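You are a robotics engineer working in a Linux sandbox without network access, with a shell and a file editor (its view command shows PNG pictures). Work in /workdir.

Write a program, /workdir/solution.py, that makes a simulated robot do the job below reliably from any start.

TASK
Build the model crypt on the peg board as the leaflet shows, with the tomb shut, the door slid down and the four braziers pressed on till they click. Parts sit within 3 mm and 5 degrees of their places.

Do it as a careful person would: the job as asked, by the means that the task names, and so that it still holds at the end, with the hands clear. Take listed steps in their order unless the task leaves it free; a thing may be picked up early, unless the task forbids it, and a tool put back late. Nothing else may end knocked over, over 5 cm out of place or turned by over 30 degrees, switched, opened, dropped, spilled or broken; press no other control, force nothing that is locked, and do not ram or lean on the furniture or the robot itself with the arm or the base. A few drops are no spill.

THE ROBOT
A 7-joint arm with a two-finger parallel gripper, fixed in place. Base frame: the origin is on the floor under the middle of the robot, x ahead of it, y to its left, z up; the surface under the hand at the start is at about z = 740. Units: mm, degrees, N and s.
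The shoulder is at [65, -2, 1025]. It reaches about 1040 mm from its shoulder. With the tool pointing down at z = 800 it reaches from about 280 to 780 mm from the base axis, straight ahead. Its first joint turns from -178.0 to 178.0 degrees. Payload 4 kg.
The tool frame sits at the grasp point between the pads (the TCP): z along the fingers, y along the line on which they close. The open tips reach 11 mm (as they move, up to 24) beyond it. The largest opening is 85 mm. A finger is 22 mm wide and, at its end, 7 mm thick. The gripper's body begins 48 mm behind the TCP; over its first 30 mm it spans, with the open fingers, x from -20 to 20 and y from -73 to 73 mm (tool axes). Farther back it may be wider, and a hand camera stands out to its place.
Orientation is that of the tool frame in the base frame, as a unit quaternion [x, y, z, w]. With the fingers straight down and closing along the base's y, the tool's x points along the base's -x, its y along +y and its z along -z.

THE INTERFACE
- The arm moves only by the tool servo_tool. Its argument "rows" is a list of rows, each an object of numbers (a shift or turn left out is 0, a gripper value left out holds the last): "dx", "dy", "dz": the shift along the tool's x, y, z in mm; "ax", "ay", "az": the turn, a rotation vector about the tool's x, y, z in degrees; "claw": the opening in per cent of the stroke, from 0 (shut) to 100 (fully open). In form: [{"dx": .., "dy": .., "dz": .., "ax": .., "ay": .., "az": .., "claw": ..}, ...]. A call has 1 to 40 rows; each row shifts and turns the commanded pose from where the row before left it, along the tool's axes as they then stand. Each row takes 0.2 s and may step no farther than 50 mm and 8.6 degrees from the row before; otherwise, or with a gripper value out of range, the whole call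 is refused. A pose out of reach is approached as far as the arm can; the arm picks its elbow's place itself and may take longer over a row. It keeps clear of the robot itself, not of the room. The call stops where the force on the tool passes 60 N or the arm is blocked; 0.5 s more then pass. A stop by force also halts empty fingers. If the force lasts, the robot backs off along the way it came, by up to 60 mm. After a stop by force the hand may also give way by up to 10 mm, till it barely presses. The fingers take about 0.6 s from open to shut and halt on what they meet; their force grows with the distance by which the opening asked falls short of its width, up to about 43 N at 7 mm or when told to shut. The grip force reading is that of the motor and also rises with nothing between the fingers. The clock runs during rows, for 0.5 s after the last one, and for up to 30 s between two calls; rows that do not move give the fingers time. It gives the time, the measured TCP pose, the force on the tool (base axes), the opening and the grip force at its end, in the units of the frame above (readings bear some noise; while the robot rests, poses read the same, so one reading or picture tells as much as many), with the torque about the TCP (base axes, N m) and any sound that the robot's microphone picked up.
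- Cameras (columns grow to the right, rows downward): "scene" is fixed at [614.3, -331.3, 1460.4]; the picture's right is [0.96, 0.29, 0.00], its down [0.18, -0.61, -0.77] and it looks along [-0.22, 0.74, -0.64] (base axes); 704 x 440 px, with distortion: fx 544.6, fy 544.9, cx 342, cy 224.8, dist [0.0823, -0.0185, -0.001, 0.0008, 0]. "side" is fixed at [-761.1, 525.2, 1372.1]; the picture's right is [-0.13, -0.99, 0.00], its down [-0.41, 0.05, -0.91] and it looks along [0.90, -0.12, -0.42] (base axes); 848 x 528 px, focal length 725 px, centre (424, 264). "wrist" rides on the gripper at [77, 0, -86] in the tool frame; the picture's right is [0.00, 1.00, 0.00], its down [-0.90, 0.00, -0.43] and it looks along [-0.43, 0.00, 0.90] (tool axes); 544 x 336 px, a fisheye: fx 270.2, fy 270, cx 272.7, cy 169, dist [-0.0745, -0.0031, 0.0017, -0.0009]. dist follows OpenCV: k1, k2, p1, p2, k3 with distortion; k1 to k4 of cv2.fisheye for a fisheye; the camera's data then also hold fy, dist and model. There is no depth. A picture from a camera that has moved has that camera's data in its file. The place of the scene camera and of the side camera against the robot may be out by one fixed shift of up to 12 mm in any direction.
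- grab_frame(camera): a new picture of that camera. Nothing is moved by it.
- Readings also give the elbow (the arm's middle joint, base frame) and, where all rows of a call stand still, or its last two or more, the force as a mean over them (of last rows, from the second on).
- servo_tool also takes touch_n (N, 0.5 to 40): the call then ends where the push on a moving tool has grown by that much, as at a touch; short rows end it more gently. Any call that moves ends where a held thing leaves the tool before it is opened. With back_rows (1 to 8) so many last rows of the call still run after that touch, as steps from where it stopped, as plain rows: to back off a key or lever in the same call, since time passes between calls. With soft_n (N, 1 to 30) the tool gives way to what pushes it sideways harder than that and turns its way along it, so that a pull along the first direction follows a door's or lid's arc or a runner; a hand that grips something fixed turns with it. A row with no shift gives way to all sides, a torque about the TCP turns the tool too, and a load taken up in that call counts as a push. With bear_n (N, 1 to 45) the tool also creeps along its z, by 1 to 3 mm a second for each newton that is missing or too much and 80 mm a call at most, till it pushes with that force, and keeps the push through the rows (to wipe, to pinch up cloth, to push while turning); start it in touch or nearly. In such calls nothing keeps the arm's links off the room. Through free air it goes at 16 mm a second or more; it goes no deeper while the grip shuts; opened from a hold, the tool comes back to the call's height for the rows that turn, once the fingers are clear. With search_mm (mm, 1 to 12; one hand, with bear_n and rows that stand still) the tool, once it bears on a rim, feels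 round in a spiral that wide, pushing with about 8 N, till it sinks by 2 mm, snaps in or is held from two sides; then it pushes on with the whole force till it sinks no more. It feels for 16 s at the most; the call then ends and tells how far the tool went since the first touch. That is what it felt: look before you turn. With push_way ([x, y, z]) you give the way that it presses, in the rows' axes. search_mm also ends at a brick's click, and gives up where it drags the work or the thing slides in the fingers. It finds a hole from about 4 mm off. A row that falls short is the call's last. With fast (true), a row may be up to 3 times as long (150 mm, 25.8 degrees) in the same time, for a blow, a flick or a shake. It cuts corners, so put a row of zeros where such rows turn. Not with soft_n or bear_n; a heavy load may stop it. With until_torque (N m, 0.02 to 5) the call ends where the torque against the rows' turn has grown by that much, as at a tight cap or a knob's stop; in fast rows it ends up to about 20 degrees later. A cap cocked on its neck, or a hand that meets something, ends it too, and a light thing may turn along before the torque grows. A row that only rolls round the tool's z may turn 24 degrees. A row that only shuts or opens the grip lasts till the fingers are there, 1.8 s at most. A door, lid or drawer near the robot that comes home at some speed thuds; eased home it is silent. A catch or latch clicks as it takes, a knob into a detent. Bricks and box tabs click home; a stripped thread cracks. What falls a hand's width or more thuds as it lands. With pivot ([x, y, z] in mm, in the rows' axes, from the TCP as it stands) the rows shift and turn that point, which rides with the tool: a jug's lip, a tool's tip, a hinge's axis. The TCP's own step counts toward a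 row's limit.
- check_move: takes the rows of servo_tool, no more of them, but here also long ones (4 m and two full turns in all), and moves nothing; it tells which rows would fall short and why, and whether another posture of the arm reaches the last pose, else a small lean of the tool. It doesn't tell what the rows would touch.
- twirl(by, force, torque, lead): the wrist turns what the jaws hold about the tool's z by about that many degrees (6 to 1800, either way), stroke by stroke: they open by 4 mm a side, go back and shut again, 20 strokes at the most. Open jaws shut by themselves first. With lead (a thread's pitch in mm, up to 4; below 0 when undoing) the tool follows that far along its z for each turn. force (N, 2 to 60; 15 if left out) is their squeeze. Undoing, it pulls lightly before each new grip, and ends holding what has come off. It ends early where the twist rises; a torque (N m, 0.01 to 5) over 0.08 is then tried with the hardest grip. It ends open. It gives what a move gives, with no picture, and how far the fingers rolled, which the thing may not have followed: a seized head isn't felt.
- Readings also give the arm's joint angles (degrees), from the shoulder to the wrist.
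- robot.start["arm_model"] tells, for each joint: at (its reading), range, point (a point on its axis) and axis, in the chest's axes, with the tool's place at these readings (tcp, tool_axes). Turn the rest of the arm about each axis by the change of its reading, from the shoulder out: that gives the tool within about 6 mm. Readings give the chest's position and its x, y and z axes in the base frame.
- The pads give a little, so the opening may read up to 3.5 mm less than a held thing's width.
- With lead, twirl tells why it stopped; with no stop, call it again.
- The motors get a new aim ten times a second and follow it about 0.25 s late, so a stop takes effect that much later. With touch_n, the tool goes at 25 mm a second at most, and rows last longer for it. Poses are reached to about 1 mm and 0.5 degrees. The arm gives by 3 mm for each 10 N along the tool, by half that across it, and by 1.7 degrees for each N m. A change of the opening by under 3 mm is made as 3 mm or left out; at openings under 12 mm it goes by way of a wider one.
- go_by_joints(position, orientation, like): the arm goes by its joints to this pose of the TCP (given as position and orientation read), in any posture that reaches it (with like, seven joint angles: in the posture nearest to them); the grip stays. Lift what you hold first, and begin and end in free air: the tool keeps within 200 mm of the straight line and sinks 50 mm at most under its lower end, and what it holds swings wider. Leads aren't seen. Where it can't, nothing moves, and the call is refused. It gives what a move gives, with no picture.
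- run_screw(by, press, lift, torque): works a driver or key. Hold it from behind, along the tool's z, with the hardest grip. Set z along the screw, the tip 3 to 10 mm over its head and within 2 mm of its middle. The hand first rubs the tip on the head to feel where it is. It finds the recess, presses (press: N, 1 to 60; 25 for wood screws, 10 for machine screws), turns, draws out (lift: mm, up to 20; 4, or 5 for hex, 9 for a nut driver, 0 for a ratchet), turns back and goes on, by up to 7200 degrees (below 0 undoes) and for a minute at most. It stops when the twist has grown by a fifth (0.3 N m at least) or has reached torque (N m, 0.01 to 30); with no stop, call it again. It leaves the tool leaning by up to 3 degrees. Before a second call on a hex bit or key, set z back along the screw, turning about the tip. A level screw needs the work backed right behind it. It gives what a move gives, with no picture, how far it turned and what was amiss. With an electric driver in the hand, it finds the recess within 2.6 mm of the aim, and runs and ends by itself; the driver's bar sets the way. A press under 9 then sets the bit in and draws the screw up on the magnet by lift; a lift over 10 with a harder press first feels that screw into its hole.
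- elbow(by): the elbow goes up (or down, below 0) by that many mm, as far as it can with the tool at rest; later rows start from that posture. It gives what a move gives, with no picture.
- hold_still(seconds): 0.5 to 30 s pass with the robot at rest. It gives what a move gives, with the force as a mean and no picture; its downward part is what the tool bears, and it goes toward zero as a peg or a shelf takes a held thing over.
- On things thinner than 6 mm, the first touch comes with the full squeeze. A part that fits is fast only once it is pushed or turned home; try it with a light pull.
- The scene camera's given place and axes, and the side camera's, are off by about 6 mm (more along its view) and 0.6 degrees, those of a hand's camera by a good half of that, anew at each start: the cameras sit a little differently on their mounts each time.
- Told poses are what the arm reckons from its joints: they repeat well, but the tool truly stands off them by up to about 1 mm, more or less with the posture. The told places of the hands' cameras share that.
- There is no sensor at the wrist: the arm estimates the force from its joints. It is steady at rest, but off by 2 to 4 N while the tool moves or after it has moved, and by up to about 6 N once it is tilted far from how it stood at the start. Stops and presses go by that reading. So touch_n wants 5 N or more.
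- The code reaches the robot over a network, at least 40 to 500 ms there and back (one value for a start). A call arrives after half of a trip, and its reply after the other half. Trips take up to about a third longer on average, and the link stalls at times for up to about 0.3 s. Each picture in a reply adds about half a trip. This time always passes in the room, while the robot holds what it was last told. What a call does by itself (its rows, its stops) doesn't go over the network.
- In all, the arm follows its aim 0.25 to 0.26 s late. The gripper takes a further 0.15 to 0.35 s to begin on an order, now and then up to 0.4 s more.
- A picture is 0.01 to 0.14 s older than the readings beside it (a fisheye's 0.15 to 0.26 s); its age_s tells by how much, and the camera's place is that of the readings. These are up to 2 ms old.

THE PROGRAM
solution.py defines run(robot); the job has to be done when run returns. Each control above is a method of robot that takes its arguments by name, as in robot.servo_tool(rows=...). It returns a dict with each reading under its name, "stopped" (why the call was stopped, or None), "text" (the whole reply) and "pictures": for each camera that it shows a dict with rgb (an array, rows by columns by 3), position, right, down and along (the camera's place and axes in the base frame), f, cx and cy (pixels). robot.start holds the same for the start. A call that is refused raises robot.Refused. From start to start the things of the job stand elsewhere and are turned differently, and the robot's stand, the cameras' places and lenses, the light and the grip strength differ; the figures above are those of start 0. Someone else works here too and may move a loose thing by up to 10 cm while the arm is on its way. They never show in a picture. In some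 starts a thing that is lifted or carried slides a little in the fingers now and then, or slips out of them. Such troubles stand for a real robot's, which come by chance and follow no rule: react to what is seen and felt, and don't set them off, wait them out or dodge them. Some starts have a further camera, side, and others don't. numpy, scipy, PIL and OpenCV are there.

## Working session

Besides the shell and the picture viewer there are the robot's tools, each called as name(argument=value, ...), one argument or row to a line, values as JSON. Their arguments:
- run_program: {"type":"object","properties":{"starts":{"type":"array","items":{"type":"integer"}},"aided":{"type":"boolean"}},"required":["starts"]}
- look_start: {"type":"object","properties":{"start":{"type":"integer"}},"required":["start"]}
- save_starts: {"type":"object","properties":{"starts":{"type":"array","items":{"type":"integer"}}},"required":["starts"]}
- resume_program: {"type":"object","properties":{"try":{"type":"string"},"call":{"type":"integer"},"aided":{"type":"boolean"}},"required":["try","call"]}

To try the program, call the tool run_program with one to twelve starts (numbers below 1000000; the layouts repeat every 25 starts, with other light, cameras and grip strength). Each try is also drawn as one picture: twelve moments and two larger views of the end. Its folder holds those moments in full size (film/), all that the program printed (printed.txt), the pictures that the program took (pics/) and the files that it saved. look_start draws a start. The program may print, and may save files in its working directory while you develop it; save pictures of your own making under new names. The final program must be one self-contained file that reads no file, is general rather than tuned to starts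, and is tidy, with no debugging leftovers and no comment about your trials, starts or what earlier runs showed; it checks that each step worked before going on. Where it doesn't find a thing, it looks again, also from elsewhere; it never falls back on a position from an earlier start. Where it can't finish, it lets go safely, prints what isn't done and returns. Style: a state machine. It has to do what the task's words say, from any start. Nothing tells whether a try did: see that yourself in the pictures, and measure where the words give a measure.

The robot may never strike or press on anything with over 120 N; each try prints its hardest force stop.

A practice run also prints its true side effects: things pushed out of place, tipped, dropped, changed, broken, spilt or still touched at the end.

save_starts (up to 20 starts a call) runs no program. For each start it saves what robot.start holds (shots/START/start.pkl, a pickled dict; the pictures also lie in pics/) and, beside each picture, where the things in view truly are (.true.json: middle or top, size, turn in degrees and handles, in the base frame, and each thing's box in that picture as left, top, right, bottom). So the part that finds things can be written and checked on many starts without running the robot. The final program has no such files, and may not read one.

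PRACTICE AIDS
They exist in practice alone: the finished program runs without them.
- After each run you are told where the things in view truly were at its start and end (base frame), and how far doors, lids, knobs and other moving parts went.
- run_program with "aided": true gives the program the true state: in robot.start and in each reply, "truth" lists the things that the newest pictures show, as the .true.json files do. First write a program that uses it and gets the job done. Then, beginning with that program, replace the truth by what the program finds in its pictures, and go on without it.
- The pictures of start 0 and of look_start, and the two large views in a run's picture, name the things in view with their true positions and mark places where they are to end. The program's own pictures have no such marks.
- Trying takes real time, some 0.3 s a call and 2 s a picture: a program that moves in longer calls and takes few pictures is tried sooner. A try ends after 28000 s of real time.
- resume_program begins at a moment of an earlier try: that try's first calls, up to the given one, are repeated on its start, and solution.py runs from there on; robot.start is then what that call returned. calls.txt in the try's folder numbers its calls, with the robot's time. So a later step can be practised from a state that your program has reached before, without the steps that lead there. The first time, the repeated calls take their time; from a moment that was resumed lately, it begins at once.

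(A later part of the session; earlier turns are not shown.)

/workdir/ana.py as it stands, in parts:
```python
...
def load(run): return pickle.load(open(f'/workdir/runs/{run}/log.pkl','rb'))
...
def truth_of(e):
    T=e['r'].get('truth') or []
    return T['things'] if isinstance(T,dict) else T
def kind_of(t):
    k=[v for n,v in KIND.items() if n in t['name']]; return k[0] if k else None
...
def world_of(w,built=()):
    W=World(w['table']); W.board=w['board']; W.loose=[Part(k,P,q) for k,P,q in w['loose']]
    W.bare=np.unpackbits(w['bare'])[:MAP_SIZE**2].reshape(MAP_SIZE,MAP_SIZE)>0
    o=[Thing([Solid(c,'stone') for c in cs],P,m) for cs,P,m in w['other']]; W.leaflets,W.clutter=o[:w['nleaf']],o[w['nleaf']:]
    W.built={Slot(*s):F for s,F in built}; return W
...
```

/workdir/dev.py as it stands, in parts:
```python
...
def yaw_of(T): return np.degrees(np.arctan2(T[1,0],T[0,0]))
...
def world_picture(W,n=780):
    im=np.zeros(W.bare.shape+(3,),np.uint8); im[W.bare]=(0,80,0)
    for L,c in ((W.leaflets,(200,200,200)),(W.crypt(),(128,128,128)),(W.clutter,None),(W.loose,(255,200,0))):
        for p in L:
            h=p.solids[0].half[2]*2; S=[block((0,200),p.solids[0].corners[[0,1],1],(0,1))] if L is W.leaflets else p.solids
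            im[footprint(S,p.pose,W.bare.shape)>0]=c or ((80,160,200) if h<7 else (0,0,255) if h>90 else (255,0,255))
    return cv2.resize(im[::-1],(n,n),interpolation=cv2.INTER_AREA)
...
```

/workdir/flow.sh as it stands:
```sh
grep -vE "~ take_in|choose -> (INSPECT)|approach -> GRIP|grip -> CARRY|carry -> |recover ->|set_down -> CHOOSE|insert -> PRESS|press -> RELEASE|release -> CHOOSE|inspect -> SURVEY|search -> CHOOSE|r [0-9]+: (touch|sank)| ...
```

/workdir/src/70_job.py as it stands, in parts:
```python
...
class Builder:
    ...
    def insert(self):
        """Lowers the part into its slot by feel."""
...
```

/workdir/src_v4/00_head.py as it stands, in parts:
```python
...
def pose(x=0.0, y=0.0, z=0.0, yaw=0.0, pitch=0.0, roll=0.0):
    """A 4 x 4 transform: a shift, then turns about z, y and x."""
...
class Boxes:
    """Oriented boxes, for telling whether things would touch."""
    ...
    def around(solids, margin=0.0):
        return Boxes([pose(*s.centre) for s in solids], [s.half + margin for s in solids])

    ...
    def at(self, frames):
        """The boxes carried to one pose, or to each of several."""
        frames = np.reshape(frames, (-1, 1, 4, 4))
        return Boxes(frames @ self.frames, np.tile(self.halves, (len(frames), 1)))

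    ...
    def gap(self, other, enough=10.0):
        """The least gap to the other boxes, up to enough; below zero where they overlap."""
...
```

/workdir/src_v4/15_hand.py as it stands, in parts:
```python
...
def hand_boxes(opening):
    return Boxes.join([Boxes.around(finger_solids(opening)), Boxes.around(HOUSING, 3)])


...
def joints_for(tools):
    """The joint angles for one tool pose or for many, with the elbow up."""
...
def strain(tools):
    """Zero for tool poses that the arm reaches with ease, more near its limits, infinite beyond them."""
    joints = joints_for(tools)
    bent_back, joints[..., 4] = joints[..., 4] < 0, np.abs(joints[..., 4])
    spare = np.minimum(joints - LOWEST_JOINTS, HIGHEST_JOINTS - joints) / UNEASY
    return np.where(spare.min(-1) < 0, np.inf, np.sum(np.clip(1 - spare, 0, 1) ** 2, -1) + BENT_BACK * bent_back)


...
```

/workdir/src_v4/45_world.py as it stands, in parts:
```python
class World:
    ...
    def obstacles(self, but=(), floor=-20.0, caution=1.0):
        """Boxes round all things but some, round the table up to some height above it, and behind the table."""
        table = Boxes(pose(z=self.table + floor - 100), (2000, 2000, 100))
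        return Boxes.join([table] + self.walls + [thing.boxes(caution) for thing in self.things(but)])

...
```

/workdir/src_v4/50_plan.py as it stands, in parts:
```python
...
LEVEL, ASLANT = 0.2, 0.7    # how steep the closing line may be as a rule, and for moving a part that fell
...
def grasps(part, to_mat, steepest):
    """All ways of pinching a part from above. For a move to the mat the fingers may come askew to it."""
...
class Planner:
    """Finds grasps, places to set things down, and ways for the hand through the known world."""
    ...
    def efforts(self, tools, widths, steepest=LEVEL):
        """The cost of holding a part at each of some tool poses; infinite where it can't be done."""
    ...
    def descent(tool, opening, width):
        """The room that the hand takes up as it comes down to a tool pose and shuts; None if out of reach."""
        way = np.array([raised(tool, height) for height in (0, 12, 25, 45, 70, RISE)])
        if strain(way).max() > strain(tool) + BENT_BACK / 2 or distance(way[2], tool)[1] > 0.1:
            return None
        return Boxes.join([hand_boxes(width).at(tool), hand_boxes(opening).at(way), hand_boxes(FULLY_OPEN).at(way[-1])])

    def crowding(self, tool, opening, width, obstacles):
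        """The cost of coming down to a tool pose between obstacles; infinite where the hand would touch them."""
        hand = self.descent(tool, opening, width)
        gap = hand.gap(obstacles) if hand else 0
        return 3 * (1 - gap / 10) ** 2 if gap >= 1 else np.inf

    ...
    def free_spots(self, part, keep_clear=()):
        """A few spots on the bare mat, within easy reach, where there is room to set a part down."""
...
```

run_program(
  starts=[26,27,30,36,45,47,48,49],
  aided=true,
)

```text
start 26: the program ran to its end; ended at 407 s after 198 calls; force stops 0; side effects: none; picture: runs/022_start26/film.png
truly, at the start (base frame, mm): peg board middle [608.0, 287.0, 752.0], turned -33.0 degrees; pegged floor tile middle [920.0, 173.0, 749.0], turned -132.0 degrees; crypt wall tile middle [375.0, 234.0, 771.0], turned -166.0 degrees; crypt wall tile middle [395.0, 430.0, 771.0], turned 113.0 degrees; crypt wall tile middle [666.0, 41.0, 771.0], turned 144.0 degrees; grooved doorway tile middle [477.0, 131.0, 766.0], turned 24.0 degrees; crypt corner tile middle [554.0, 606.0, 777.0], turned 120.0 degrees; crypt corner tile middle [812.0, 186.0, 777.0], turned 93.0 degrees; crypt corner tile middle [729.0, -3.0, 777.0], turned 39.0 degrees; crypt corner tile middle [539.0, 469.0, 777.0], turned 134.0 degrees; model tomb middle [441.0, 573.0, 749.0], turned 137.0 degrees; tomb lid middle [554.0, 52.0, 746.0], turned -110.0 degrees; model plank door middle [431.0, 336.0, 769.0], turned -77.0 degrees; model brazier middle [578.0, 105.0, 749.0], turned 100.0 degrees; model brazier middle [325.0, 348.0, 749.0], turned 163.0 degrees; model brazier middle [734.0, 131.0, 749.0], turned -57.0 degrees
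truly, at the end (base frame, mm): peg board middle [608.0, 287.0, 752.0], turned -33.0 degrees; pegged floor tile middle [964.0, 207.0, 749.0], turned -121.0 degrees; crypt wall tile middle [375.0, 234.0, 771.0], turned -166.0 degrees; crypt wall tile middle [395.0, 430.0, 771.0], turned 113.0 degrees; crypt wall tile middle [666.0, 41.0, 771.0], turned 144.0 degrees; grooved doorway tile middle [477.0, 131.0, 766.0], turned 24.0 degrees; crypt corner tile middle [554.0, 606.0, 777.0], turned 120.0 degrees; crypt corner tile middle [659.0, -51.0, 777.0], turned 120.0 degrees; crypt corner tile middle [729.0, -3.0, 777.0], turned 39.0 degrees; crypt corner tile middle [539.0, 469.0, 777.0], turned 134.0 degrees; model tomb middle [441.0, 573.0, 749.0], turned 137.0 degrees; tomb lid middle [554.0, 52.0, 746.0], turned -110.0 degrees; model plank door middle [431.0, 336.0, 769.0], turned -77.0 degrees; model brazier middle [578.0, 105.0, 749.0], turned 100.0 degrees; model brazier middle [325.0, 348.0, 749.0], turned 163.0 degrees; model brazier middle [734.0, 131.0, 749.0], turned -57.0 degrees
Not in place: 1 x floor, 1 x tomb, 1 x lid, 3 x wall, 1 x doorway, 4 x corner, 1 x door, 4 x brazier
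t 406.6 surveys 6 tries 31 mishaps 0

start 27: the program ran to its end; ended at 881 s after 424 calls; force stops 0; side effects: none; picture: runs/022_start27/film.png
truly, at the start (base frame, mm): peg board middle [493.0, 451.0, 752.0], turned -52.0 degrees; pegged floor tile middle [319.0, 387.0, 749.0], turned 22.0 degrees; crypt wall tile middle [422.0, 636.0, 771.0], turned 101.0 degrees; crypt wall tile middle [298.0, 608.0, 771.0], turned 144.0 degrees; crypt wall tile middle [755.0, 300.0, 771.0], turned 18.0 degrees; grooved doorway tile middle [698.0, 223.0, 766.0], turned -38.0 degrees; crypt corner tile middle [333.0, 762.0, 777.0], turned -96.0 degrees; crypt corner tile middle [713.0, 378.0, 777.0], turned -53.0 degrees; crypt corner tile middle [636.0, 302.0, 777.0], turned 88.0 degrees; crypt corner tile middle [405.0, 309.0, 777.0], turned 50.0 degrees; model tomb middle [204.0, 570.0, 749.0], turned -95.0 degrees; tomb lid middle [522.0, 267.0, 746.0], turned 118.0 degrees; model plank door middle [330.0, 502.0, 769.0], turned -27.0 degrees; model brazier middle [439.0, 172.0, 749.0], turned -114.0 degrees; model brazier middle [295.0, 314.0, 749.0], turned -107.0 degrees; model brazier middle [509.0, 127.0, 749.0], turned 80.0 degrees
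truly, at the end (base frame, mm): peg board middle [493.0, 451.0, 752.0], turned -52.0 degrees; pegged floor tile middle [497.0, 454.0, 763.0], turned -52.0 degrees; crypt wall tile middle [465.0, 496.0, 785.0], turned 37.0 degrees; crypt wall tile middle [538.0, 486.0, 785.0], turned -52.0 degrees; crypt wall tile middle [529.0, 414.0, 785.0], turned -142.0 degrees; grooved doorway tile middle [457.0, 422.0, 780.0], turned 128.0 degrees; crypt corner tile middle [488.0, 382.0, 791.0], turned 128.0 degrees; crypt corner tile middle [571.0, 446.0, 791.0], turned -141.0 degrees; crypt corner tile middle [425.0, 463.0, 791.0], turned 38.0 degrees; crypt corner tile middle [506.0, 528.0, 791.0], turned -52.0 degrees; model tomb middle [498.0, 454.0, 776.0], turned 128.0 degrees; tomb lid middle [498.0, 455.0, 788.0], turned 129.0 degrees; model plank door middle [441.0, 410.0, 792.0], turned -52.0 degrees; model brazier middle [485.0, 358.0, 836.0], turned -86.0 degrees; model brazier middle [594.0, 444.0, 836.0], turned 171.0 degrees; model brazier middle [509.0, 551.0, 836.0], turned 170.0 degrees
The crypt is built.
t 881.4 surveys 3 tries 23 mishaps 2

start 30: the program ran to its end; ended at 839 s after 364 calls; force stops 0; side effects: none; picture: runs/022_start30/film.png
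truly, at the start (base frame, mm): peg board middle [602.0, 293.0, 752.0], turned 135.0 degrees; pegged floor tile middle [680.0, -60.0, 749.0], turned -138.0 degrees; crypt wall tile middle [349.0, 266.0, 771.0], turned 107.0 degrees; crypt wall tile middle [463.0, 568.0, 771.0], turned -86.0 degrees; crypt wall tile middle [670.0, 88.0, 771.0], turned 175.0 degrees; grooved doorway tile middle [561.0, 1.0, 766.0], turned -140.0 degrees; crypt corner tile middle [535.0, 476.0, 777.0], turned 159.0 degrees; crypt corner tile middle [847.0, 119.0, 777.0], turned 152.0 degrees; crypt corner tile middle [715.0, 179.0, 777.0], turned -63.0 degrees; crypt corner tile middle [353.0, 445.0, 777.0], turned -150.0 degrees; model tomb middle [445.0, 428.0, 749.0], turned -79.0 degrees; tomb lid middle [439.0, 227.0, 746.0], turned -109.0 degrees; model plank door middle [432.0, 327.0, 769.0], turned -39.0 degrees; model brazier middle [281.0, 335.0, 749.0], turned -134.0 degrees; model brazier middle [442.0, 132.0, 749.0], turned -164.0 degrees; model brazier middle [368.0, 149.0, 749.0], turned -93.0 degrees
truly, at the end (base frame, mm): peg board middle [602.0, 293.0, 752.0], turned 135.0 degrees; pegged floor tile middle [598.0, 288.0, 763.0], turned 134.0 degrees; crypt wall tile middle [635.0, 252.0, 785.0], turned -135.0 degrees; crypt wall tile middle [562.0, 325.0, 785.0], turned 45.0 degrees; crypt wall tile middle [561.0, 251.0, 785.0], turned 135.0 degrees; grooved doorway tile middle [635.0, 325.0, 780.0], turned -44.0 degrees; crypt corner tile middle [598.0, 215.0, 791.0], turned 135.0 degrees; crypt corner tile middle [525.0, 289.0, 791.0], turned 45.0 degrees; crypt corner tile middle [598.0, 362.0, 791.0], turned -45.0 degrees; crypt corner tile middle [672.0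, 288.0, 791.0], turned -134.0 degrees; model tomb middle [597.0, 288.0, 776.0], turned -46.0 degrees; tomb lid middle [597.0, 288.0, 788.0], turned -46.0 degrees; model plank door middle [648.0, 339.0, 792.0], turned 136.0 degrees; model brazier middle [598.0, 386.0, 836.0], turned -93.0 degrees; model brazier middle [501.0, 288.0, 836.0], turned 126.0 degrees; model brazier middle [695.0, 289.0, 836.0], turned -95.0 degrees
The crypt is built.
t 838.8 surveys 1 tries 19 mishaps 0

start 36: the program ran to its end; ended at 1203 s after 525 calls; force stops 0; side effects: none; picture: runs/022_start36/film.png
truly, at the start (base frame, mm): peg board middle [669.0, 333.0, 752.0], turned 45.0 degrees; pegged floor tile middle [907.0, 179.0, 749.0], turned 54.0 degrees; crypt wall tile middle [511.0, 401.0, 771.0], turned 48.0 degrees; crypt wall tile middle [552.0, 499.0, 771.0], turned 164.0 degrees; crypt wall tile middle [812.0, 207.0, 771.0], turned -158.0 degrees; grooved doorway tile middle [805.0, 79.0, 766.0], turned -40.0 degrees; crypt corner tile middle [503.0, 172.0, 777.0], turned -15.0 degrees; crypt corner tile middle [630.0, 159.0, 777.0], turned -98.0 degrees; crypt corner tile middle [694.0, -1.0, 777.0], turned -152.0 degrees; crypt corner tile middle [426.0, 497.0, 777.0], turned -76.0 degrees; model tomb middle [448.0, 657.0, 749.0], turned -99.0 degrees; tomb lid middle [649.0, 63.0, 746.0], turned 2.0 degrees; model plank door middle [425.0, 367.0, 769.0], turned -45.0 degrees; model brazier middle [457.0, 304.0, 749.0], turned -82.0 degrees; model brazier middle [355.0, 408.0, 749.0], turned 105.0 degrees; model brazier middle [772.0, 18.0, 749.0], turned 95.0 degrees
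truly, at the end (base frame, mm): peg board middle [666.0, 329.0, 752.0], turned 46.0 degrees; pegged floor tile middle [662.0, 332.0, 763.0], turned 45.0 degrees; crypt wall tile middle [625.0, 369.0, 785.0], turned 45.0 degrees; crypt wall tile middle [626.0, 296.0, 785.0], turned 135.0 degrees; crypt wall tile middle [698.0, 370.0, 785.0], turned -44.0 degrees; grooved doorway tile middle [700.0, 296.0, 780.0], turned -134.0 degrees; crypt corner tile middle [589.0, 332.0, 791.0], turned 44.0 degrees; crypt corner tile middle [735.0, 334.0, 791.0], turned -133.0 degrees; crypt corner tile middle [663.0, 259.0, 791.0], turned 137.0 degrees; crypt corner tile middle [661.0, 406.0, 791.0], turned -47.0 degrees; model tomb middle [663.0, 332.0, 776.0], turned -135.0 degrees; tomb lid middle [663.0, 332.0, 788.0], turned 45.0 degrees; model plank door middle [715.0, 283.0, 792.0], turned -135.0 degrees; model brazier middle [565.0, 333.0, 836.0], turned -79.0 degrees; model brazier middle [664.0, 235.0, 836.0], turned -94.0 degrees; model brazier middle [662.0, 430.0, 836.0], turned -79.0 degrees
The crypt is built.
t 1202.6 surveys 3 tries 28 mishaps 1

start 45: the program ran to its end; ended at 862 s after 363 calls; force stops 0; side effects: none; picture: runs/022_start45/film.png
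truly, at the start (base frame, mm): peg board middle [570.0, 375.0, 752.0], turned -32.0 degrees; pegged floor tile middle [526.0, 156.0, 749.0], turned 38.0 degrees; crypt wall tile middle [367.0, 529.0, 771.0], turned 135.0 degrees; crypt wall tile middle [317.0, 466.0, 771.0], turned 25.0 degrees; crypt wall tile middle [660.0, 112.0, 771.0], turned -120.0 degrees; grooved doorway tile middle [874.0, 307.0, 766.0], turned 172.0 degrees; crypt corner tile middle [342.0, 671.0, 777.0], turned 176.0 degrees; crypt corner tile middle [677.0, 221.0, 777.0], turned 0.0 degrees; crypt corner tile middle [828.0, 211.0, 777.0], turned 145.0 degrees; crypt corner tile middle [303.0, 336.0, 777.0], turned 114.0 degrees; model tomb middle [393.0, 264.0, 749.0], turned -36.0 degrees; tomb lid middle [419.0, 224.0, 746.0], turned -55.0 degrees; model plank door middle [399.0, 433.0, 769.0], turned -37.0 degrees; model brazier middle [428.0, 580.0, 749.0], turned -50.0 degrees; model brazier middle [502.0, 233.0, 749.0], turned 103.0 degrees; model brazier middle [356.0, 395.0, 749.0], turned 74.0 degrees
truly, at the end (base frame, mm): peg board middle [570.0, 375.0, 752.0], turned -32.0 degrees; pegged floor tile middle [574.0, 380.0, 763.0], turned -32.0 degrees; crypt wall tile middle [617.0, 352.0, 785.0], turned -122.0 degrees; crypt wall tile middle [529.0, 407.0, 785.0], turned 58.0 degrees; crypt wall tile middle [601.0, 424.0, 785.0], turned -31.0 degrees; grooved doorway tile middle [546.0, 336.0, 780.0], turned 147.0 degrees; crypt corner tile middle [589.0, 308.0, 791.0], turned 147.0 degrees; crypt corner tile middle [557.0, 452.0, 791.0], turned -32.0 degrees; crypt corner tile middle [645.0, 396.0, 791.0], turned -119.0 degrees; crypt corner tile middle [502.0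, 364.0, 791.0], turned 56.0 degrees; model tomb middle [574.0, 380.0, 776.0], turned -32.0 degrees; tomb lid middle [575.0, 380.0, 788.0], turned -32.0 degrees; model plank door middle [535.0, 319.0, 792.0], turned -32.0 degrees; model brazier middle [668.0, 402.0, 836.0], turned -87.0 degrees; model brazier middle [478.0, 359.0, 836.0], turned -177.0 degrees; model brazier middle [594.0, 285.0, 836.0], turned -102.0 degrees
The crypt is built.
t 861.9 surveys 1 tries 21 mishaps 0

start 47: the program ran to its end; ended at 1064 s after 460 calls; force stops 0; side effects: none; picture: runs/022_start47/film.png
truly, at the start (base frame, mm): peg board middle [549.0, 338.0, 752.0], turned -43.0 degrees; pegged floor tile middle [400.0, 230.0, 749.0], turned -61.0 degrees; crypt wall tile middle [397.0, 440.0, 771.0], turned 8.0 degrees; crypt wall tile middle [219.0, 336.0, 771.0], turned -138.0 degrees; crypt wall tile middle [655.0, 152.0, 771.0], turned -26.0 degrees; grooved doorway tile middle [607.0, 16.0, 766.0], turned 115.0 degrees; crypt corner tile middle [456.0, 506.0, 777.0], turned 153.0 degrees; crypt corner tile middle [514.0, 126.0, 777.0], turned 34.0 degrees; crypt corner tile middle [719.0, 234.0, 777.0], turned 47.0 degrees; crypt corner tile middle [367.0, 561.0, 777.0], turned 61.0 degrees; model tomb middle [506.0, 654.0, 749.0], turned -35.0 degrees; tomb lid middle [771.0, 162.0, 746.0], turned 120.0 degrees; model plank door middle [363.0, 372.0, 769.0], turned -49.0 degrees; model brazier middle [279.0, 507.0, 749.0], turned -37.0 degrees; model brazier middle [220.0, 424.0, 749.0], turned 65.0 degrees; model brazier middle [453.0, 154.0, 749.0], turned 99.0 degrees
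truly, at the end (base frame, mm): peg board middle [549.0, 338.0, 752.0], turned -43.0 degrees; pegged floor tile middle [553.0, 343.0, 763.0], turned -43.0 degrees; crypt wall tile middle [515.0, 378.0, 785.0], turned 47.0 degrees; crypt wall tile middle [591.0, 308.0, 785.0], turned -133.0 degrees; crypt wall tile middle [589.0, 381.0, 785.0], turned -43.0 degrees; grooved doorway tile middle [518.0, 305.0, 780.0], turned 137.0 degrees; crypt corner tile middle [556.0, 269.0, 791.0], turned 137.0 degrees; crypt corner tile middle [480.0, 340.0, 791.0], turned 48.0 degrees; crypt corner tile middle [627.0, 345.0, 791.0], turned -133.0 degrees; crypt corner tile middle [551.0, 416.0, 791.0], turned -44.0 degrees; model tomb middle [553.0, 343.0, 776.0], turned -43.0 degrees; tomb lid middle [553.0, 343.0, 788.0], turned -43.0 degrees; model plank door middle [504.0, 290.0, 792.0], turned 137.0 degrees; model brazier middle [556.0, 245.0, 836.0], turned -81.0 degrees; model brazier middle [651.0, 346.0, 836.0], turned -100.0 degrees; model brazier middle [456.0, 339.0, 836.0], turned 161.0 degrees
The crypt is built.
t 1063.8 surveys 3 tries 24 mishaps 0

start 48: the program ran to its end; ended at 895 s after 385 calls; force stops 0; side effects: none; picture: runs/022_start48/film.png
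truly, at the start (base frame, mm): peg board middle [496.0, 367.0, 752.0], turned -140.0 degrees; pegged floor tile middle [412.0, 208.0, 749.0], turned -57.0 degrees; crypt wall tile middle [372.0, 702.0, 771.0], turned 44.0 degrees; crypt wall tile middle [309.0, 607.0, 771.0], turned -156.0 degrees; crypt wall tile middle [691.0, 158.0, 771.0], turned 84.0 degrees; grooved doorway tile middle [608.0, 98.0, 766.0], turned -58.0 degrees; crypt corner tile middle [370.0, 484.0, 777.0], turned -176.0 degrees; crypt corner tile middle [758.0, 219.0, 777.0], turned 50.0 degrees; crypt corner tile middle [807.0, 308.0, 777.0], turned 94.0 degrees; crypt corner tile middle [199.0, 495.0, 777.0], turned -153.0 degrees; model tomb middle [192.0, 381.0, 749.0], turned 17.0 degrees; tomb lid middle [475.0, 131.0, 746.0], turned 126.0 degrees; model plank door middle [288.0, 308.0, 769.0], turned -60.0 degrees; model brazier middle [297.0, 402.0, 749.0], turned 66.0 degrees; model brazier middle [655.0, 339.0, 749.0], turned 52.0 degrees; model brazier middle [344.0, 243.0, 749.0], turned 26.0 degrees
truly, at the end (base frame, mm): peg board middle [496.0, 367.0, 752.0], turned -140.0 degrees; pegged floor tile middle [500.0, 362.0, 763.0], turned -140.0 degrees; crypt wall tile middle [460.0, 330.0, 785.0], turned 130.0 degrees; crypt wall tile middle [533.0, 322.0, 785.0], turned -141.0 degrees; crypt wall tile middle [540.0, 395.0, 785.0], turned -50.0 degrees; grooved doorway tile middle [467.0, 402.0, 780.0], turned 40.0 degrees; crypt corner tile middle [427.0, 369.0, 791.0], turned 39.0 degrees; crypt corner tile middle [507.0, 435.0, 791.0], turned -51.0 degrees; crypt corner tile middle [493.0, 289.0, 791.0], turned 130.0 degrees; crypt corner tile middle [573.0,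 355.0, 791.0], turned -141.0 degrees; model tomb middle [500.0, 363.0, 776.0], turned -140.0 degrees; tomb lid middle [500.0, 363.0, 788.0], turned 40.0 degrees; model plank door middle [454.0, 418.0, 792.0], turned -140.0 degrees; model brazier middle [597.0, 353.0, 836.0], turned -85.0 degrees; model brazier middle [491.0, 265.0, 836.0], turned -64.0 degrees; model brazier middle [403.0, 372.0, 836.0], turned -176.0 degrees
The crypt is built.
t 895.1 surveys 1 tries 25 mishaps 0

start 49: the program ran to its end; ended at 833 s after 387 calls; force stops 0; side effects: none; picture: runs/022_start49/film.png
truly, at the start (base frame, mm): peg board middle [413.0, 356.0, 752.0], turned -45.0 degrees; pegged floor tile middle [221.0, 306.0, 749.0], turned 128.0 degrees; crypt wall tile middle [256.0, 557.0, 771.0], turned -97.0 degrees; crypt wall tile middle [354.0, 518.0, 771.0], turned -173.0 degrees; crypt wall tile middle [492.0, 18.0, 771.0], turned 66.0 degrees; grooved doorway tile middle [483.0, 192.0, 766.0], turned -20.0 degrees; crypt corner tile middle [273.0, 703.0, 777.0], turned -74.0 degrees; crypt corner tile middle [583.0, 298.0, 777.0], turned -60.0 degrees; crypt corner tile middle [389.0, 150.0, 777.0], turned -47.0 degrees; crypt corner tile middle [101.0, 469.0, 777.0], turned 15.0 degrees; model tomb middle [190.0, 629.0, 749.0], turned -45.0 degrees; tomb lid middle [324.0, 202.0, 746.0], turned -151.0 degrees; model plank door middle [229.0, 474.0, 769.0], turned -30.0 degrees; model brazier middle [134.0, 390.0, 749.0], turned 15.0 degrees; model brazier middle [290.0, 288.0, 749.0], turned -123.0 degrees; model brazier middle [461.0, 125.0, 749.0], turned 45.0 degrees
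truly, at the end (base frame, mm): peg board middle [413.0, 356.0, 752.0], turned -45.0 degrees; pegged floor tile middle [417.0, 361.0, 763.0], turned -45.0 degrees; crypt wall tile middle [453.0, 324.0, 785.0], turned -135.0 degrees; crypt wall tile middle [454.0, 397.0, 785.0], turned -45.0 degrees; crypt wall tile middle [380.0, 397.0, 785.0], turned 46.0 degrees; grooved doorway tile middle [380.0, 324.0, 780.0], turned 135.0 degrees; crypt corner tile middle [490.0, 361.0, 791.0], turned -134.0 degrees; crypt corner tile middle [344.0, 360.0, 791.0], turned 46.0 degrees; crypt corner tile middle [417.0, 287.0, 791.0], turned 134.0 degrees; crypt corner tile middle [417.0, 434.0, 791.0], turned -44.0 degrees; model tomb middle [417.0, 360.0, 776.0], turned -45.0 degrees; tomb lid middle [417.0, 360.0, 788.0], turned 135.0 degrees; model plank door middle [365.0, 310.0, 792.0], turned 136.0 degrees; model brazier middle [320.0, 360.0, 836.0], turned 161.0 degrees; model brazier middle [514.0, 361.0, 836.0], turned -128.0 degrees; model brazier middle [416.0, 263.0, 836.0], turned -98.0 degrees
The crypt is built.
t 832.5 surveys 2 tries 22 mishaps 1
```

```bash
cd /workdir; cut -c1-170 runs/022_start26/log.txt | head -30; for s in 27 36 47 49; do echo == $s; bash flow.sh 022_start$s; done
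```

```text
      ~ take_in corner:0.58:1.00 brazier:0.51:0.10 brazier:0.51:0.10 brazier:0.51:0.10 brazier:0.49:0.10
38 t66 find_board -> CHOOSE (36.7s) j3 33 board [612.08 291.39 754.03] -32.91 loose 16 missing {}
38 t66 choose -> APPROACH (2.0s) j3 33 0 corner STAGE cost 1.4 w 11 tilt 15 at [804. 176. 772.]
40 t100 approach -> GRIP (1.0s) j3 16 
44 t112 grip -> CARRY (0.1s) j3 18 
46 t115 carry -> SET_DOWN (0.2s) j3 4 
      48 {'touch_n'}  F [-0. -1. -0.] w 10.8 r 10: touch 
50 t128 set_down -> CHOOSE (0.0s) j3 4 
50 t128 choose -> APPROACH (0.6s) j3 4 0 floor STAGE cost 11.2 w 50.8 tilt 45 at [920. 173. 748.]
52 t132 approach -> GRIP (1.0s) j3 -14 
62 t157 grip -> SURVEY (0.0s) j3 -12 
      ~ take_in wall:0.54:1.00 corner:0.50:1.00 brazier:0.51:0.10 brazier:0.46:0.10 brazier:0.58:0.10 brazier:0.52:0.10 corner:0.60:1.00 floor:0.53:1.00
89 t202 survey -> CHOOSE (7.0s) j3 29 board [612.08 291.39 754.03] -32.91 loose 16 missing {}
89 t202 choose -> SURVEY (2.2s) j3 29 
      ~ take_in corner:0.57:1.00 brazier:0.52:0.10 brazier:0.50:0.10 brazier:0.55:0.10 brazier:0.56:0.10 floor:0.60:1.00
116 t252 survey -> CHOOSE (5.7s) j3 24 board [612.08 291.39 754.03] -32.91 loose 16 missing {}
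116 t252 choose -> SURVEY (2.4s) j3 24 
      ~ take_in wall:0.56:1.00 corner:0.56:1.00 brazier:0.47:0.10 brazier:0.50:0.10 brazier:0.58:0.10 brazier:0.56:0.10 floor:0.60:1.00
143 t302 survey -> CHOOSE (5.5s) j3 19 board [612.08 291.39 754.03] -32.91 loose 16 missing {}
143 t302 choose -> SURVEY (2.3s) j3 19 
      ~ take_in wall:0.56:1.00 corner:0.54:1.00 brazier:0.48:0.10 brazier:0.46:0.10 brazier:0.60:0.10 brazier:0.54:0.10 corner:0.59:1.00 floor:0.55:1.00
170 t351 survey -> CHOOSE (5.8s) j3 25 board [612.08 291.39 754.03] -32.91 loose 16 missing {}
170 t351 choose -> SURVEY (2.2s) j3 25 
      ~ take_in wall:0.56:1.00 corner:0.54:1.00 brazier:0.49:0.10 brazier:0.47:0.10 brazier:0.59:0.10 brazier:0.52:0.10 floor:0.53:1.00
197 t400 survey -> CHOOSE (5.6s) j3 18 board [612.08 291.39 754.03] -32.91 loose 16 missing {}
197 t400 choose -> FINISH (0.0s) j3 18 
198 t407 finish -> DONE (0.1s) j3 21 
== 27
38 find_board -> CHOOSE loose 16 
 ~ follow 0.43 -> 0.79 [ 0.2 0.3 2.2 -0 0.4 0 ]
117 5 wall STAGE cost 0.9 w 11 tilt 8 at [753 307 756]
 ~ follow 0.34 -> 0.84 [-1.2 0.1 6 0 0.3 0 ]
 169 [ 109.1 -213.4 70.4 -0.1 -0 101.9] F [-1 -0 1] w 0.0 r 6: the held thing left the tool 
169 grip RAISED Dropped ['grip:1891', 'rise_from:1711', 'travel:1581', 'follow:1574', 'take:1557'] 
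198 survey -> CHOOSE loose 9 
210 inspect -> CHOOSE 
 266 [-69.2 143.5 86.4 -0.1 0.2 87.9] F [-0 -1 2] w 0.0 r 8: the held thing left the tool 
266 grip RAISED Dropped ['grip:1891', 'rise_from:1711', 'travel:1581', 'follow:1574', 'take:1557'] 
295 survey -> CHOOSE loose 6 
307 inspect -> CHOOSE 
423 inspect -> CHOOSE 
423 choose -> FINISH 
424 finish -> DONE 
== 36
38 find_board -> CHOOSE loose 16 
38 0 wall STAGE cost 1.0 w 11 tilt 15 at [816 200 756]
51 0 floor STAGE cost 11.8 w 50.8 tilt 30 at [908 178 748]
 ~ seen_closely floor -> floor moved [7.1 2.6]
65 approach -> CHOOSE 
 130 {'search_mm', 'bear_n'} [-2.7 0.4 0.8 -1.6 0.2 2.1] F [-0 -1 6] w 10.9 
 ~ follow 0.54 -> 0.91 [-0.2 0.2 3.4 0 0.4 0 ]
 226 [ 100.5 -335.3 86.8 0 0.9 58.6] F [-0 -1 1] w 0.0 r 7: the held thing left the tool 
226 grip RAISED Dropped ['grip:1891', 'rise_from:1711', 'travel:1581', 'follow:1574', 'take:1557'] 
255 survey -> CHOOSE loose 7 
267 inspect -> CHOOSE 
267 9 corner STAGE cost 5.7 w 11 tilt 38 at [443 474 772]
281 set_down -> SURVEY 
308 survey -> CHOOSE loose 7 
327 10 corner STAGE cost 5.7 w 11 tilt 52 at [631 47 756]
 386 {'search_mm', 'bear_n'} [-0.3 -1 6.8 -0.1 -0.5 1.3] F [ 0 -2 8] w 18.5 
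387 insert -> CARRY 
 420 {'search_mm', 'bear_n'} [-1.7 -8.3 4.9 0.3 -1.8 1.1] F [-0 -3 8] w 18.2 
421 insert -> CARRY 
438 14 brazier STAGE cost 0.0 w 18 tilt 0 at [447 228 749]
474 15 brazier STAGE cost 0.2 w 18 tilt 0 at [773 17 749]
 ~ seen_closely brazier -> brazier moved [8.2 0.9]
491 approach -> CHOOSE 
524 inspect -> CHOOSE 
524 choose -> FINISH 
525 finish -> DONE 
== 47
38 find_board -> CHOOSE loose 16 
54 1 tomb STAGE cost 5.0 w 24 tilt 30 at [507 655 749]
80 2 lid STAGE cost 1.6 w 44 tilt 8 at [771 162 747]
90 grip -> SURVEY 
117 survey -> CHOOSE loose 14 
 ~ follow -0.10 -> 0.84 [ 1.6 -0.5 16 -0 -0.7 0 ]
149 insert -> CARRY 
158 insert -> PUT_ASIDE 
158 put_aside -> CARRY 
164 set_down -> SURVEY 
191 survey -> CHOOSE loose 13 
203 inspect -> CHOOSE 
 263 {'bear_n', 'search_mm'} [-0 0.2 -0.2 -0.3 -0.3 0.8] F [ 0 -0 7] w 50.7 
 315 {'bear_n', 'search_mm'} [-0.8 -0.2 1.3 -1.1 1.3 -0.1] F [1 0 7] w 10.9 
391 14 brazier STAGE cost 0.0 w 18 tilt 0 at [278 509 749]
420 15 brazier STAGE cost 0.6 w 18 tilt 0 at [220 425 749]
459 inspect -> CHOOSE 
459 choose -> FINISH 
460 finish -> DONE 
== 49
38 find_board -> CHOOSE loose 16 
 44 [-100 -177.8 37.7 0.1 -0.4 172.9] F [ 0 -1 -0] w 16.4 r 5: the held thing left the tool 
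44 grip RAISED Dropped ['grip:1891', 'rise_from:1711', 'travel:1581', 'follow:1574', 'take:1557'] 
73 survey -> CHOOSE loose 16 
85 inspect -> CHOOSE 
 ~ follow 0.57 -> 0.82 [ 0.7 0.5 1.5 0 -0.4 0 ]
 ~ follow 0.26 -> 0.87 [ 0.5 0.4 4.7 0 -0.4 0 ]
 ~ follow 0.46 -> 0.77 [ 1.1 0.2 0.6 0 -2.2 0 ]
 308 {'search_mm', 'bear_n'} [-1 -1.9 1.2 0.1 -1.3 -1 ] F [1 2 6] w 18.5 
313 14 brazier STAGE cost 0.0 w 18 tilt 0 at [459 125 749]
340 15 brazier STAGE cost 5.9 w 18 tilt 0 at [289 289 749]
 ~ seen_closely brazier -> brazier moved [3.7 1.7]
386 inspect -> CHOOSE 
386 choose -> FINISH 
387 finish -> DONE 
```

```bash
cd /workdir && cat > /tmp/h1.py <<'E'
import sys; sys.path.insert(0,'/workdir')
from ana import *
L=load(sys.argv[1]); a,b=int(sys.argv[2]),int(sys.argv[3]); kind=sys.argv[4]
for e in L:
    if 'n' in e and a<=e['n']<=b:
        r=e['r']; t=[(x['centre'],x['yaw'],x['tilt']) for x in truth_of(e) if kind_of(x)==kind]
        print(e['n'],e['state'],e['call'][:5],e['kw'],e['nrows'],'t',r.get('t'),r.get('position'),'w',r.get('gripper_width'),'F',r.get('contact_force'),r.get('stopped') or '',r.get('heard',''),t if len(t)<2 else '')
E
python /tmp/h1.py 022_start26 51 64 floor; python /tmp/h1.py 022_start47 80 92 lid
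```

```text
51 approach servo {} 13 t 132.3 [916.9, 167.6, 866.1] w 85.3 F [-2.0, -0.5, -0.8]   [([920.0, 173.0, 749.0], -132.0, 0)]
52 approach grab_ {'camera': 'wrist'} 0 t None None w None F None   [([920.0, 173.0, 749.0], -132.0, 0)]
53 grip servo {'touch_n': 10.0} 26 t 139.6 [915.3, 168.1, 766.2] w 63.4 F [-0.8, -0.6, 0.5]   [([964.0, 207.0, 749.0], -121.0, 0)]
54 grip servo {'touch_n': 10.0} 3 t 141.0 [915.4, 168.1, 766.5] w 63.4 F [-0.8, -0.6, 0.5]   [([964.0, 207.0, 749.0], -121.0, 0)]
55 grip servo {'touch_n': 10.0} 3 t 142.4 [915.7, 167.8, 765.6] w 63.4 F [-0.9, -0.4, -0.2]   [([964.0, 207.0, 749.0], -121.0, 0)]
56 grip servo {} 2 t 144.7 [915.8, 167.8, 766.0] w 0.0 F [-0.9, -0.5, -0.3]   [([964.0, 207.0, 749.0], -121.0, 0)]
57 grip servo {} 2 t 146.4 [915.8, 167.3, 766.1] w 63.4 F [-0.7, -0.7, -0.4]   [([964.0, 207.0, 749.0], -121.0, 0)]
58 grip servo {} 2 t 148.4 [915.8, 167.3, 766.1] w 0.0 F [-0.7, -0.7, -0.4]   [([964.0, 207.0, 749.0], -121.0, 0)]
59 grip servo {} 2 t 150.4 [915.8, 167.4, 766.1] w 62.6 F [-0.7, -0.7, -0.5]   [([964.0, 207.0, 749.0], -121.0, 0)]
60 grip servo {} 2 t 152.2 [915.9, 167.3, 766.2] w 0.0 F [-0.7, -0.7, -0.5]   [([964.0, 207.0, 749.0], -121.0, 0)]
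61 grip servo {} 2 t 154.2 [915.9, 167.4, 766.2] w 63.4 F [-0.8, -0.6, -0.4]   [([964.0, 207.0, 749.0], -121.0, 0)]
62 grip servo {} 8 t 156.7 [915.2, 167.3, 865.4] w 63.4 F [-1.7, -0.8, -0.6]   [([964.0, 207.0, 749.0], -121.0, 0)]
63 survey servo {} 37 t 165.0 [82.0, 293.4, 1043.8] w 85.3 F [-0.6, 0.1, -1.2]   [([964.0, 207.0, 749.0], -121.0, 0)]
64 survey go_by {'position': [82.09371825953937, 291.9251584420351, 1044.288256018469], 'like': [85.67194497574397, -19.255208994692794, 0.0, 127.48180956023576, 3.2814685311781964e-15, 46.32339943445705, -5.258135919027062e-15], 'orientation': [0.7152921339146066, 0.6632024422256972, 0.16152603254060893, -0.14976322845561732]} 0 t 167.0 [82.1, 292.1, 1044.1] w 85.3 F [-1.8, -0.6, -0.2]   [([964.0, 207.0, 749.0], -121.0, 0)]
80 release servo {} 8 t 189.7 [553.9, 343.3, 894.0] w 36.1 F [0.5, 0.0, -1.0]   [([771.0, 162.0, 746.0], 120.0, 0)]
81 approach servo {} 17 t 196.2 [771.9, 160.2, 865.5] w 84.8 F [0.4, 1.0, -0.8]   [([771.0, 162.0, 746.0], 120.0, 0)]
82 approach grab_ {'camera': 'wrist'} 0 t None None w None F None   [([771.0, 162.0, 746.0], 120.0, 0)]
83 grip servo {'touch_n': 10.0} 26 t 202.5 [772.4, 160.4, 764.8] w 56.0 F [-1.0, 0.6, -0.2]   [([809.0, 218.0, 746.0], 121.0, 0)]
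84 grip servo {} 2 t 204.6 [772.4, 159.7, 766.3] w 0.0 F [-0.2, -0.6, 2.3]   [([809.0, 218.0, 746.0], 121.0, 0)]
85 grip servo {} 2 t 206.6 [772.6, 160.0, 765.1] w 56.0 F [-0.4, -0.1, 0.5]   [([809.0, 218.0, 746.0], 121.0, 0)]
86 grip servo {} 2 t 208.5 [772.9, 160.9, 766.4] w 0.0 F [1.1, 0.3, 2.8]   [([809.0, 218.0, 746.0], 121.0, 0)]
87 grip servo {} 2 t 210.2 [772.5, 160.0, 764.9] w 56.3 F [1.2, 1.3, 0.5]   [([809.0, 218.0, 746.0], 121.0, 0)]
88 grip servo {} 2 t 211.9 [772.7, 160.1, 766.1] w 0.0 F [0.1, 0.0, 2.3]   [([809.0, 218.0, 746.0], 121.0, 0)]
89 grip servo {} 2 t 213.6 [772.1, 160.5, 765.1] w 56.0 F [0.0, 0.3, 0.0]   [([809.0, 218.0, 746.0], 121.0, 0)]
90 grip servo {} 8 t 215.9 [772.1, 160.4, 864.6] w 56.0 F [-0.9, 0.3, -0.1]   [([809.0, 218.0, 746.0], 121.0, 0)]
91 survey servo {} 30 t 222.8 [82.4, 292.3, 1044.2] w 85.1 F [0.0, 0.3, 0.5]   [([809.0, 218.0, 746.0], 121.0, 0)]
92 survey go_by {'position': [82.09371825953937, 291.9251584420351, 1044.6909136164804], 'like': [85.67194497574397, -19.276758979208054, 0.0, 127.41607819078237, 1.1800636909432383e-14, 46.410680788425694, -1.6009033710269563e-15], 'orientation': [0.7152921339146066, 0.6632024422256972, 0.16152603254060893, -0.14976322845561732]} 0 t 224.4 [82.3, 292.5, 1044.7] w 85.1 F [2.1, 2.8, 0.5]   [([809.0, 218.0, 746.0], 121.0, 0)]
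```

```bash
cd /workdir && cat > /tmp/h2.py <<'E'
import sys; sys.path.insert(0,'/workdir')
from ana import *
L=load('022_start26'); w=[x for x in L if x['call']=='world'][1]['world']; pickle.dump(w,open('/tmp/w26.pkl','wb'))
W=world_of(w); P=Planner(W); part=[p for p in W.loose if p.kind=='floor'][0]; print(part.pose[:3,3],yaw_of(part.pose))
cv2.imwrite('v/a.png',world_picture(W))
opts=list(grasps(part,True,LEVEL)); ent=np.array([part.pose@g.entry for g in opts]); wid=np.array([g.width for g in opts])
c=P.efforts(ent,wid); print(len(opts),np.isfinite(strain(ent)).sum(),np.isfinite(c).sum())
obs=W.obstacles([part]); own=Boxes.around(part.solids)
for k in np.argsort(c)[:25]:
    if not np.isfinite(c[k]): break
    g=opts[k]; hand=hand_boxes(g.opening).at(g.entry)
    print(k,round(c[k],1),'tilt %.0f'%np.degrees(np.arccos(-ent[k][2,2])),g.opening,round(g.cost,1),'obs %.1f own %.1f'%(hand.at(part.pose).gap(obs),hand.gap(own)),P.descent(ent[k],g.opening,g.width) is not None,P.crowding(ent[k],g.opening,g.width,obs),joints_for(ent[k]).round())
E
python /tmp/h2.py
```

```text
[964.72 206.2  740.03] -120.90689841396106
2100 84 8
1189 2.5 tilt 45 82.3 9.6 obs -33.9 own 7.4 True inf [ 17.  81.  29.  27.  29. -37.]
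963 2.6 tilt 45 82.3 9.6 obs -5.9 own 7.4 True inf [  8.  82.  27. -29.  32.  41.]
968 2.9 tilt 45 82.3 9.6 obs -5.9 own 7.4 True inf [   8.   82.   27.  -29.   32. -139.]
1184 2.9 tilt 45 82.3 9.6 obs -33.9 own 7.4 True inf [ 17.  81.  29.  27.  29. 143.]
1117 3.4 tilt 52 72.55 8.1 obs -40.6 own 7.4 True inf [ 23.  85.  24.  54.  38. -73.]
1033 3.5 tilt 52 82.3 9.6 obs -7.1 own 7.4 True inf [  7.  79.  40. -60.  20.  72.]
1119 3.8 tilt 52 82.3 9.6 obs -38.2 own 7.4 True inf [ 18.  78.  42.  60.  17. -70.]
1031 3.8 tilt 52 72.55 8.1 obs 7.9 own 7.4 True 0.13741190706144873 [  2.  88.  18. -51.  43.  71.]
```

View /workdir/v/a.png

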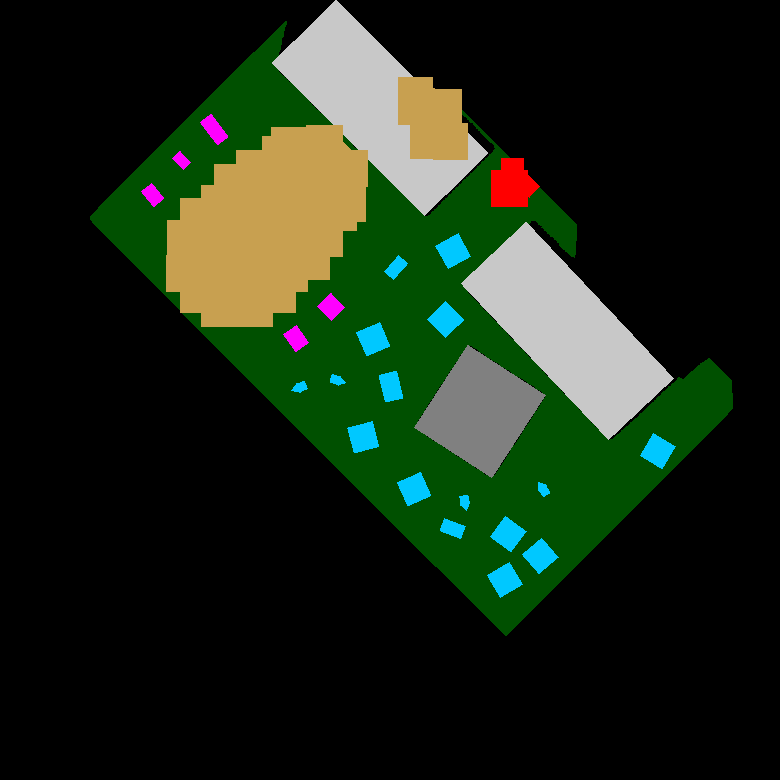

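```bash
cd /workdir && cat > /tmp/h3.py <<'E'
import sys; sys.path.insert(0,'/workdir')
from ana import *
W=world_of(pickle.load(open('/tmp/w26.pkl','rb'))); P=Planner(W); part=[p for p in W.loose if p.kind=='floor'][0]
g=list(grasps(part,True,LEVEL))[1031]; obs=W.obstacles([part])
for x,y in P.free_spots(part):
    print(x,y,np.hypot(x-60,y))
    for yaw in range(0,360,30):
        T=pose(x,y,W.table,yaw)@g.pose; e=P.efforts(np.array([T]),np.array([g.width]))[0]
        print('  ',yaw,joints_for(T).round(),round(e,1),P.crowding(T,g.width+12,g.width,obs) if np.isfinite(e) else '')
E
python /tmp/h3.py; cat /tmp/f1.py | head -50; python - <<'E'
import pickle
D=pickle.load(open('/workdir/worlds.pkl','rb')); print(type(D),len(D),list(D)[:40])
E
```

```text
318.0 412.0 486.1152126811092
   0 [ 39.  74.  52. -30.  98. 149.] 3.6 inf
   30 [ 48.  87.  20. -17. 123. 159.] inf 
   60 [  59.   96.    0.    2.  137. -178.] inf 
   90 [  69.   85.   25.   19.  119. -157.] inf 
   120 [  78.   73.   56.   32.   94. -149.] 3.5 inf
   150 [  86.   62.   85.   49.   71. -150.] 3.6 inf
   180 [  89.   56.  112.   82.   53. -165.] inf 
   210 [ 82.  56. 135. -47. -60. -10.] 53.8 inf
   240 [ 56.  59. 145.   4. -77.   2.] inf 
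   270 [ 31.  55. 133.  54. -57.   8.] 53.6 inf
   300 [ 26.  56. 109. -76.  55. 162.] inf 
   330 [ 31.  64.  81. -46.  74. 149.] 3.5 inf
456.0 206.0 446.3765226801248
   0 [ 18.  78.  43. -15. 110. 164.] inf 
   30 [  28.   82.   34.    1.  117. -178.] inf 
   60 [  39.   77.   46.   17.  107. -162.] 4.7 inf
   90 [  49.   68.   68.   31.   88. -153.] 3.7 inf
   120 [  58.   60.   94.   49.   68. -155.] 3.8 inf
   150 [  62.   55.  119.   83.   53. -173.] inf 
   180 [ 55.  58. 142. -46. -65. -18.] inf 
   210 [ 24.  65. 152.   5. -89.   3.] inf 
   240 [ -3.  57. 139.  54. -60.  16.] inf 
   270 [ -7.  56. 115. -76.  54. 168.] inf 
   300 [ -2.  61.  89. -46.  71. 154.] 3.7 inf
   330 [  7.  70.  64. -29.  92. 154.] 3.7 inf
496.0 394.0 587.6495554324873
   0 [ 30.  95.   0. -30. 129. 140.] inf 
   30 [ 38.  95.   0. -10. 137. 168.] inf 
   60 [  47.   95.    0.   14.  136. -162.] inf 
   90 [  56.   95.    0.   34.  127. -136.] inf 
   120 [  63.   79.   40.   42.   95. -133.] 3.2 inf
   150 [  68.   64.   80.   61.   64. -140.] 3.3 inf
   180 [ 65.  57. 108. -77. -48.  19.] 53.2 inf
   210 [ 51.  55. 125. -21. -53.  -0.] 53.2 inf
   240 [ 29.  55. 123.  31. -51.  -1.] 53.1 inf
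   270 [ 18.  58. 103. -92.  49. 156.] 4.4 inf
   300 [ 17.  67.  73. -56.  70. 138.] 3.3 inf
   330 [ 22.  83.  29. -40. 103. 132.] 3.5 inf
import sys; sys.path.insert(0,'/workdir')
from ana import *
half=int(sys.argv[1]); run='021_start%d'%half
L=load(run); W=world_of([x for x in L if x['call']=='world'][0]['world']); P=Planner(W); rng=np.random.default_rng(half); base=list(W.loose)
for kind in sys.argv[2:]:
    i=[k for k,s in enumerate(SLOTS) if s.kind==kind][-1 if kind!='brazier' else 0]; slot=SLOTS[i]
    W.built={s:pose(s.x,s.y,s.z,s.yaw) for s in SLOTS[:i]}
    old=[p for p in base if p.kind==kind][0]; others=[p for p in base if p.kind!=kind and p.kind in W.needed()]
    for r in resting_poses(kind)[kind!='tomb':]:
        p=Part(kind,pose(*old.place[:2],W.table,rng.uniform(0,360))@grounded(kind,r)); out=[]; t=time.time()
        for n in range(6):
            W.loose=others+[p]; m,direct=P.next_move(slot)
            if m is None: out.append('NONE'); break
            T=m.part.pose@m.grasp.entry; d=f'c{m.cost:.0f} w{m.grasp.width:.0f} t{np.degrees(np.arccos(-T[2,2])):.0f}'
            if direct: out.append('IN '+d+' up%.0f'%(m.target[2,3]-W.board[2,3]-slot.z)); break
            if m.part is not p: others=[q for q in others if q is not m.part]; out.append('room'); continue
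            e=toppled(kind,m.target) if kind!='brazier' else m.target; tip=np.degrees(np.arccos(min(1,e[2,:3]@m.target[2,:3])))
            p=Part(kind,m.target if tip<3 else pose(*m.target[:2,3],W.table,rng.uniform(0,360))@grounded(kind,e)); out.append(f'{d} ->{e[2,2]:.1f}'+(f' tip{tip:.0f}' if tip>3 else ''))
        print(kind,r[2,:3].round(1),'%.0fs'%(time.time()-t),' | '.join(out),flush=True)
<class 'dict'> 8 [1, 2, 3, 5, 8, 11, 20, 21]
```

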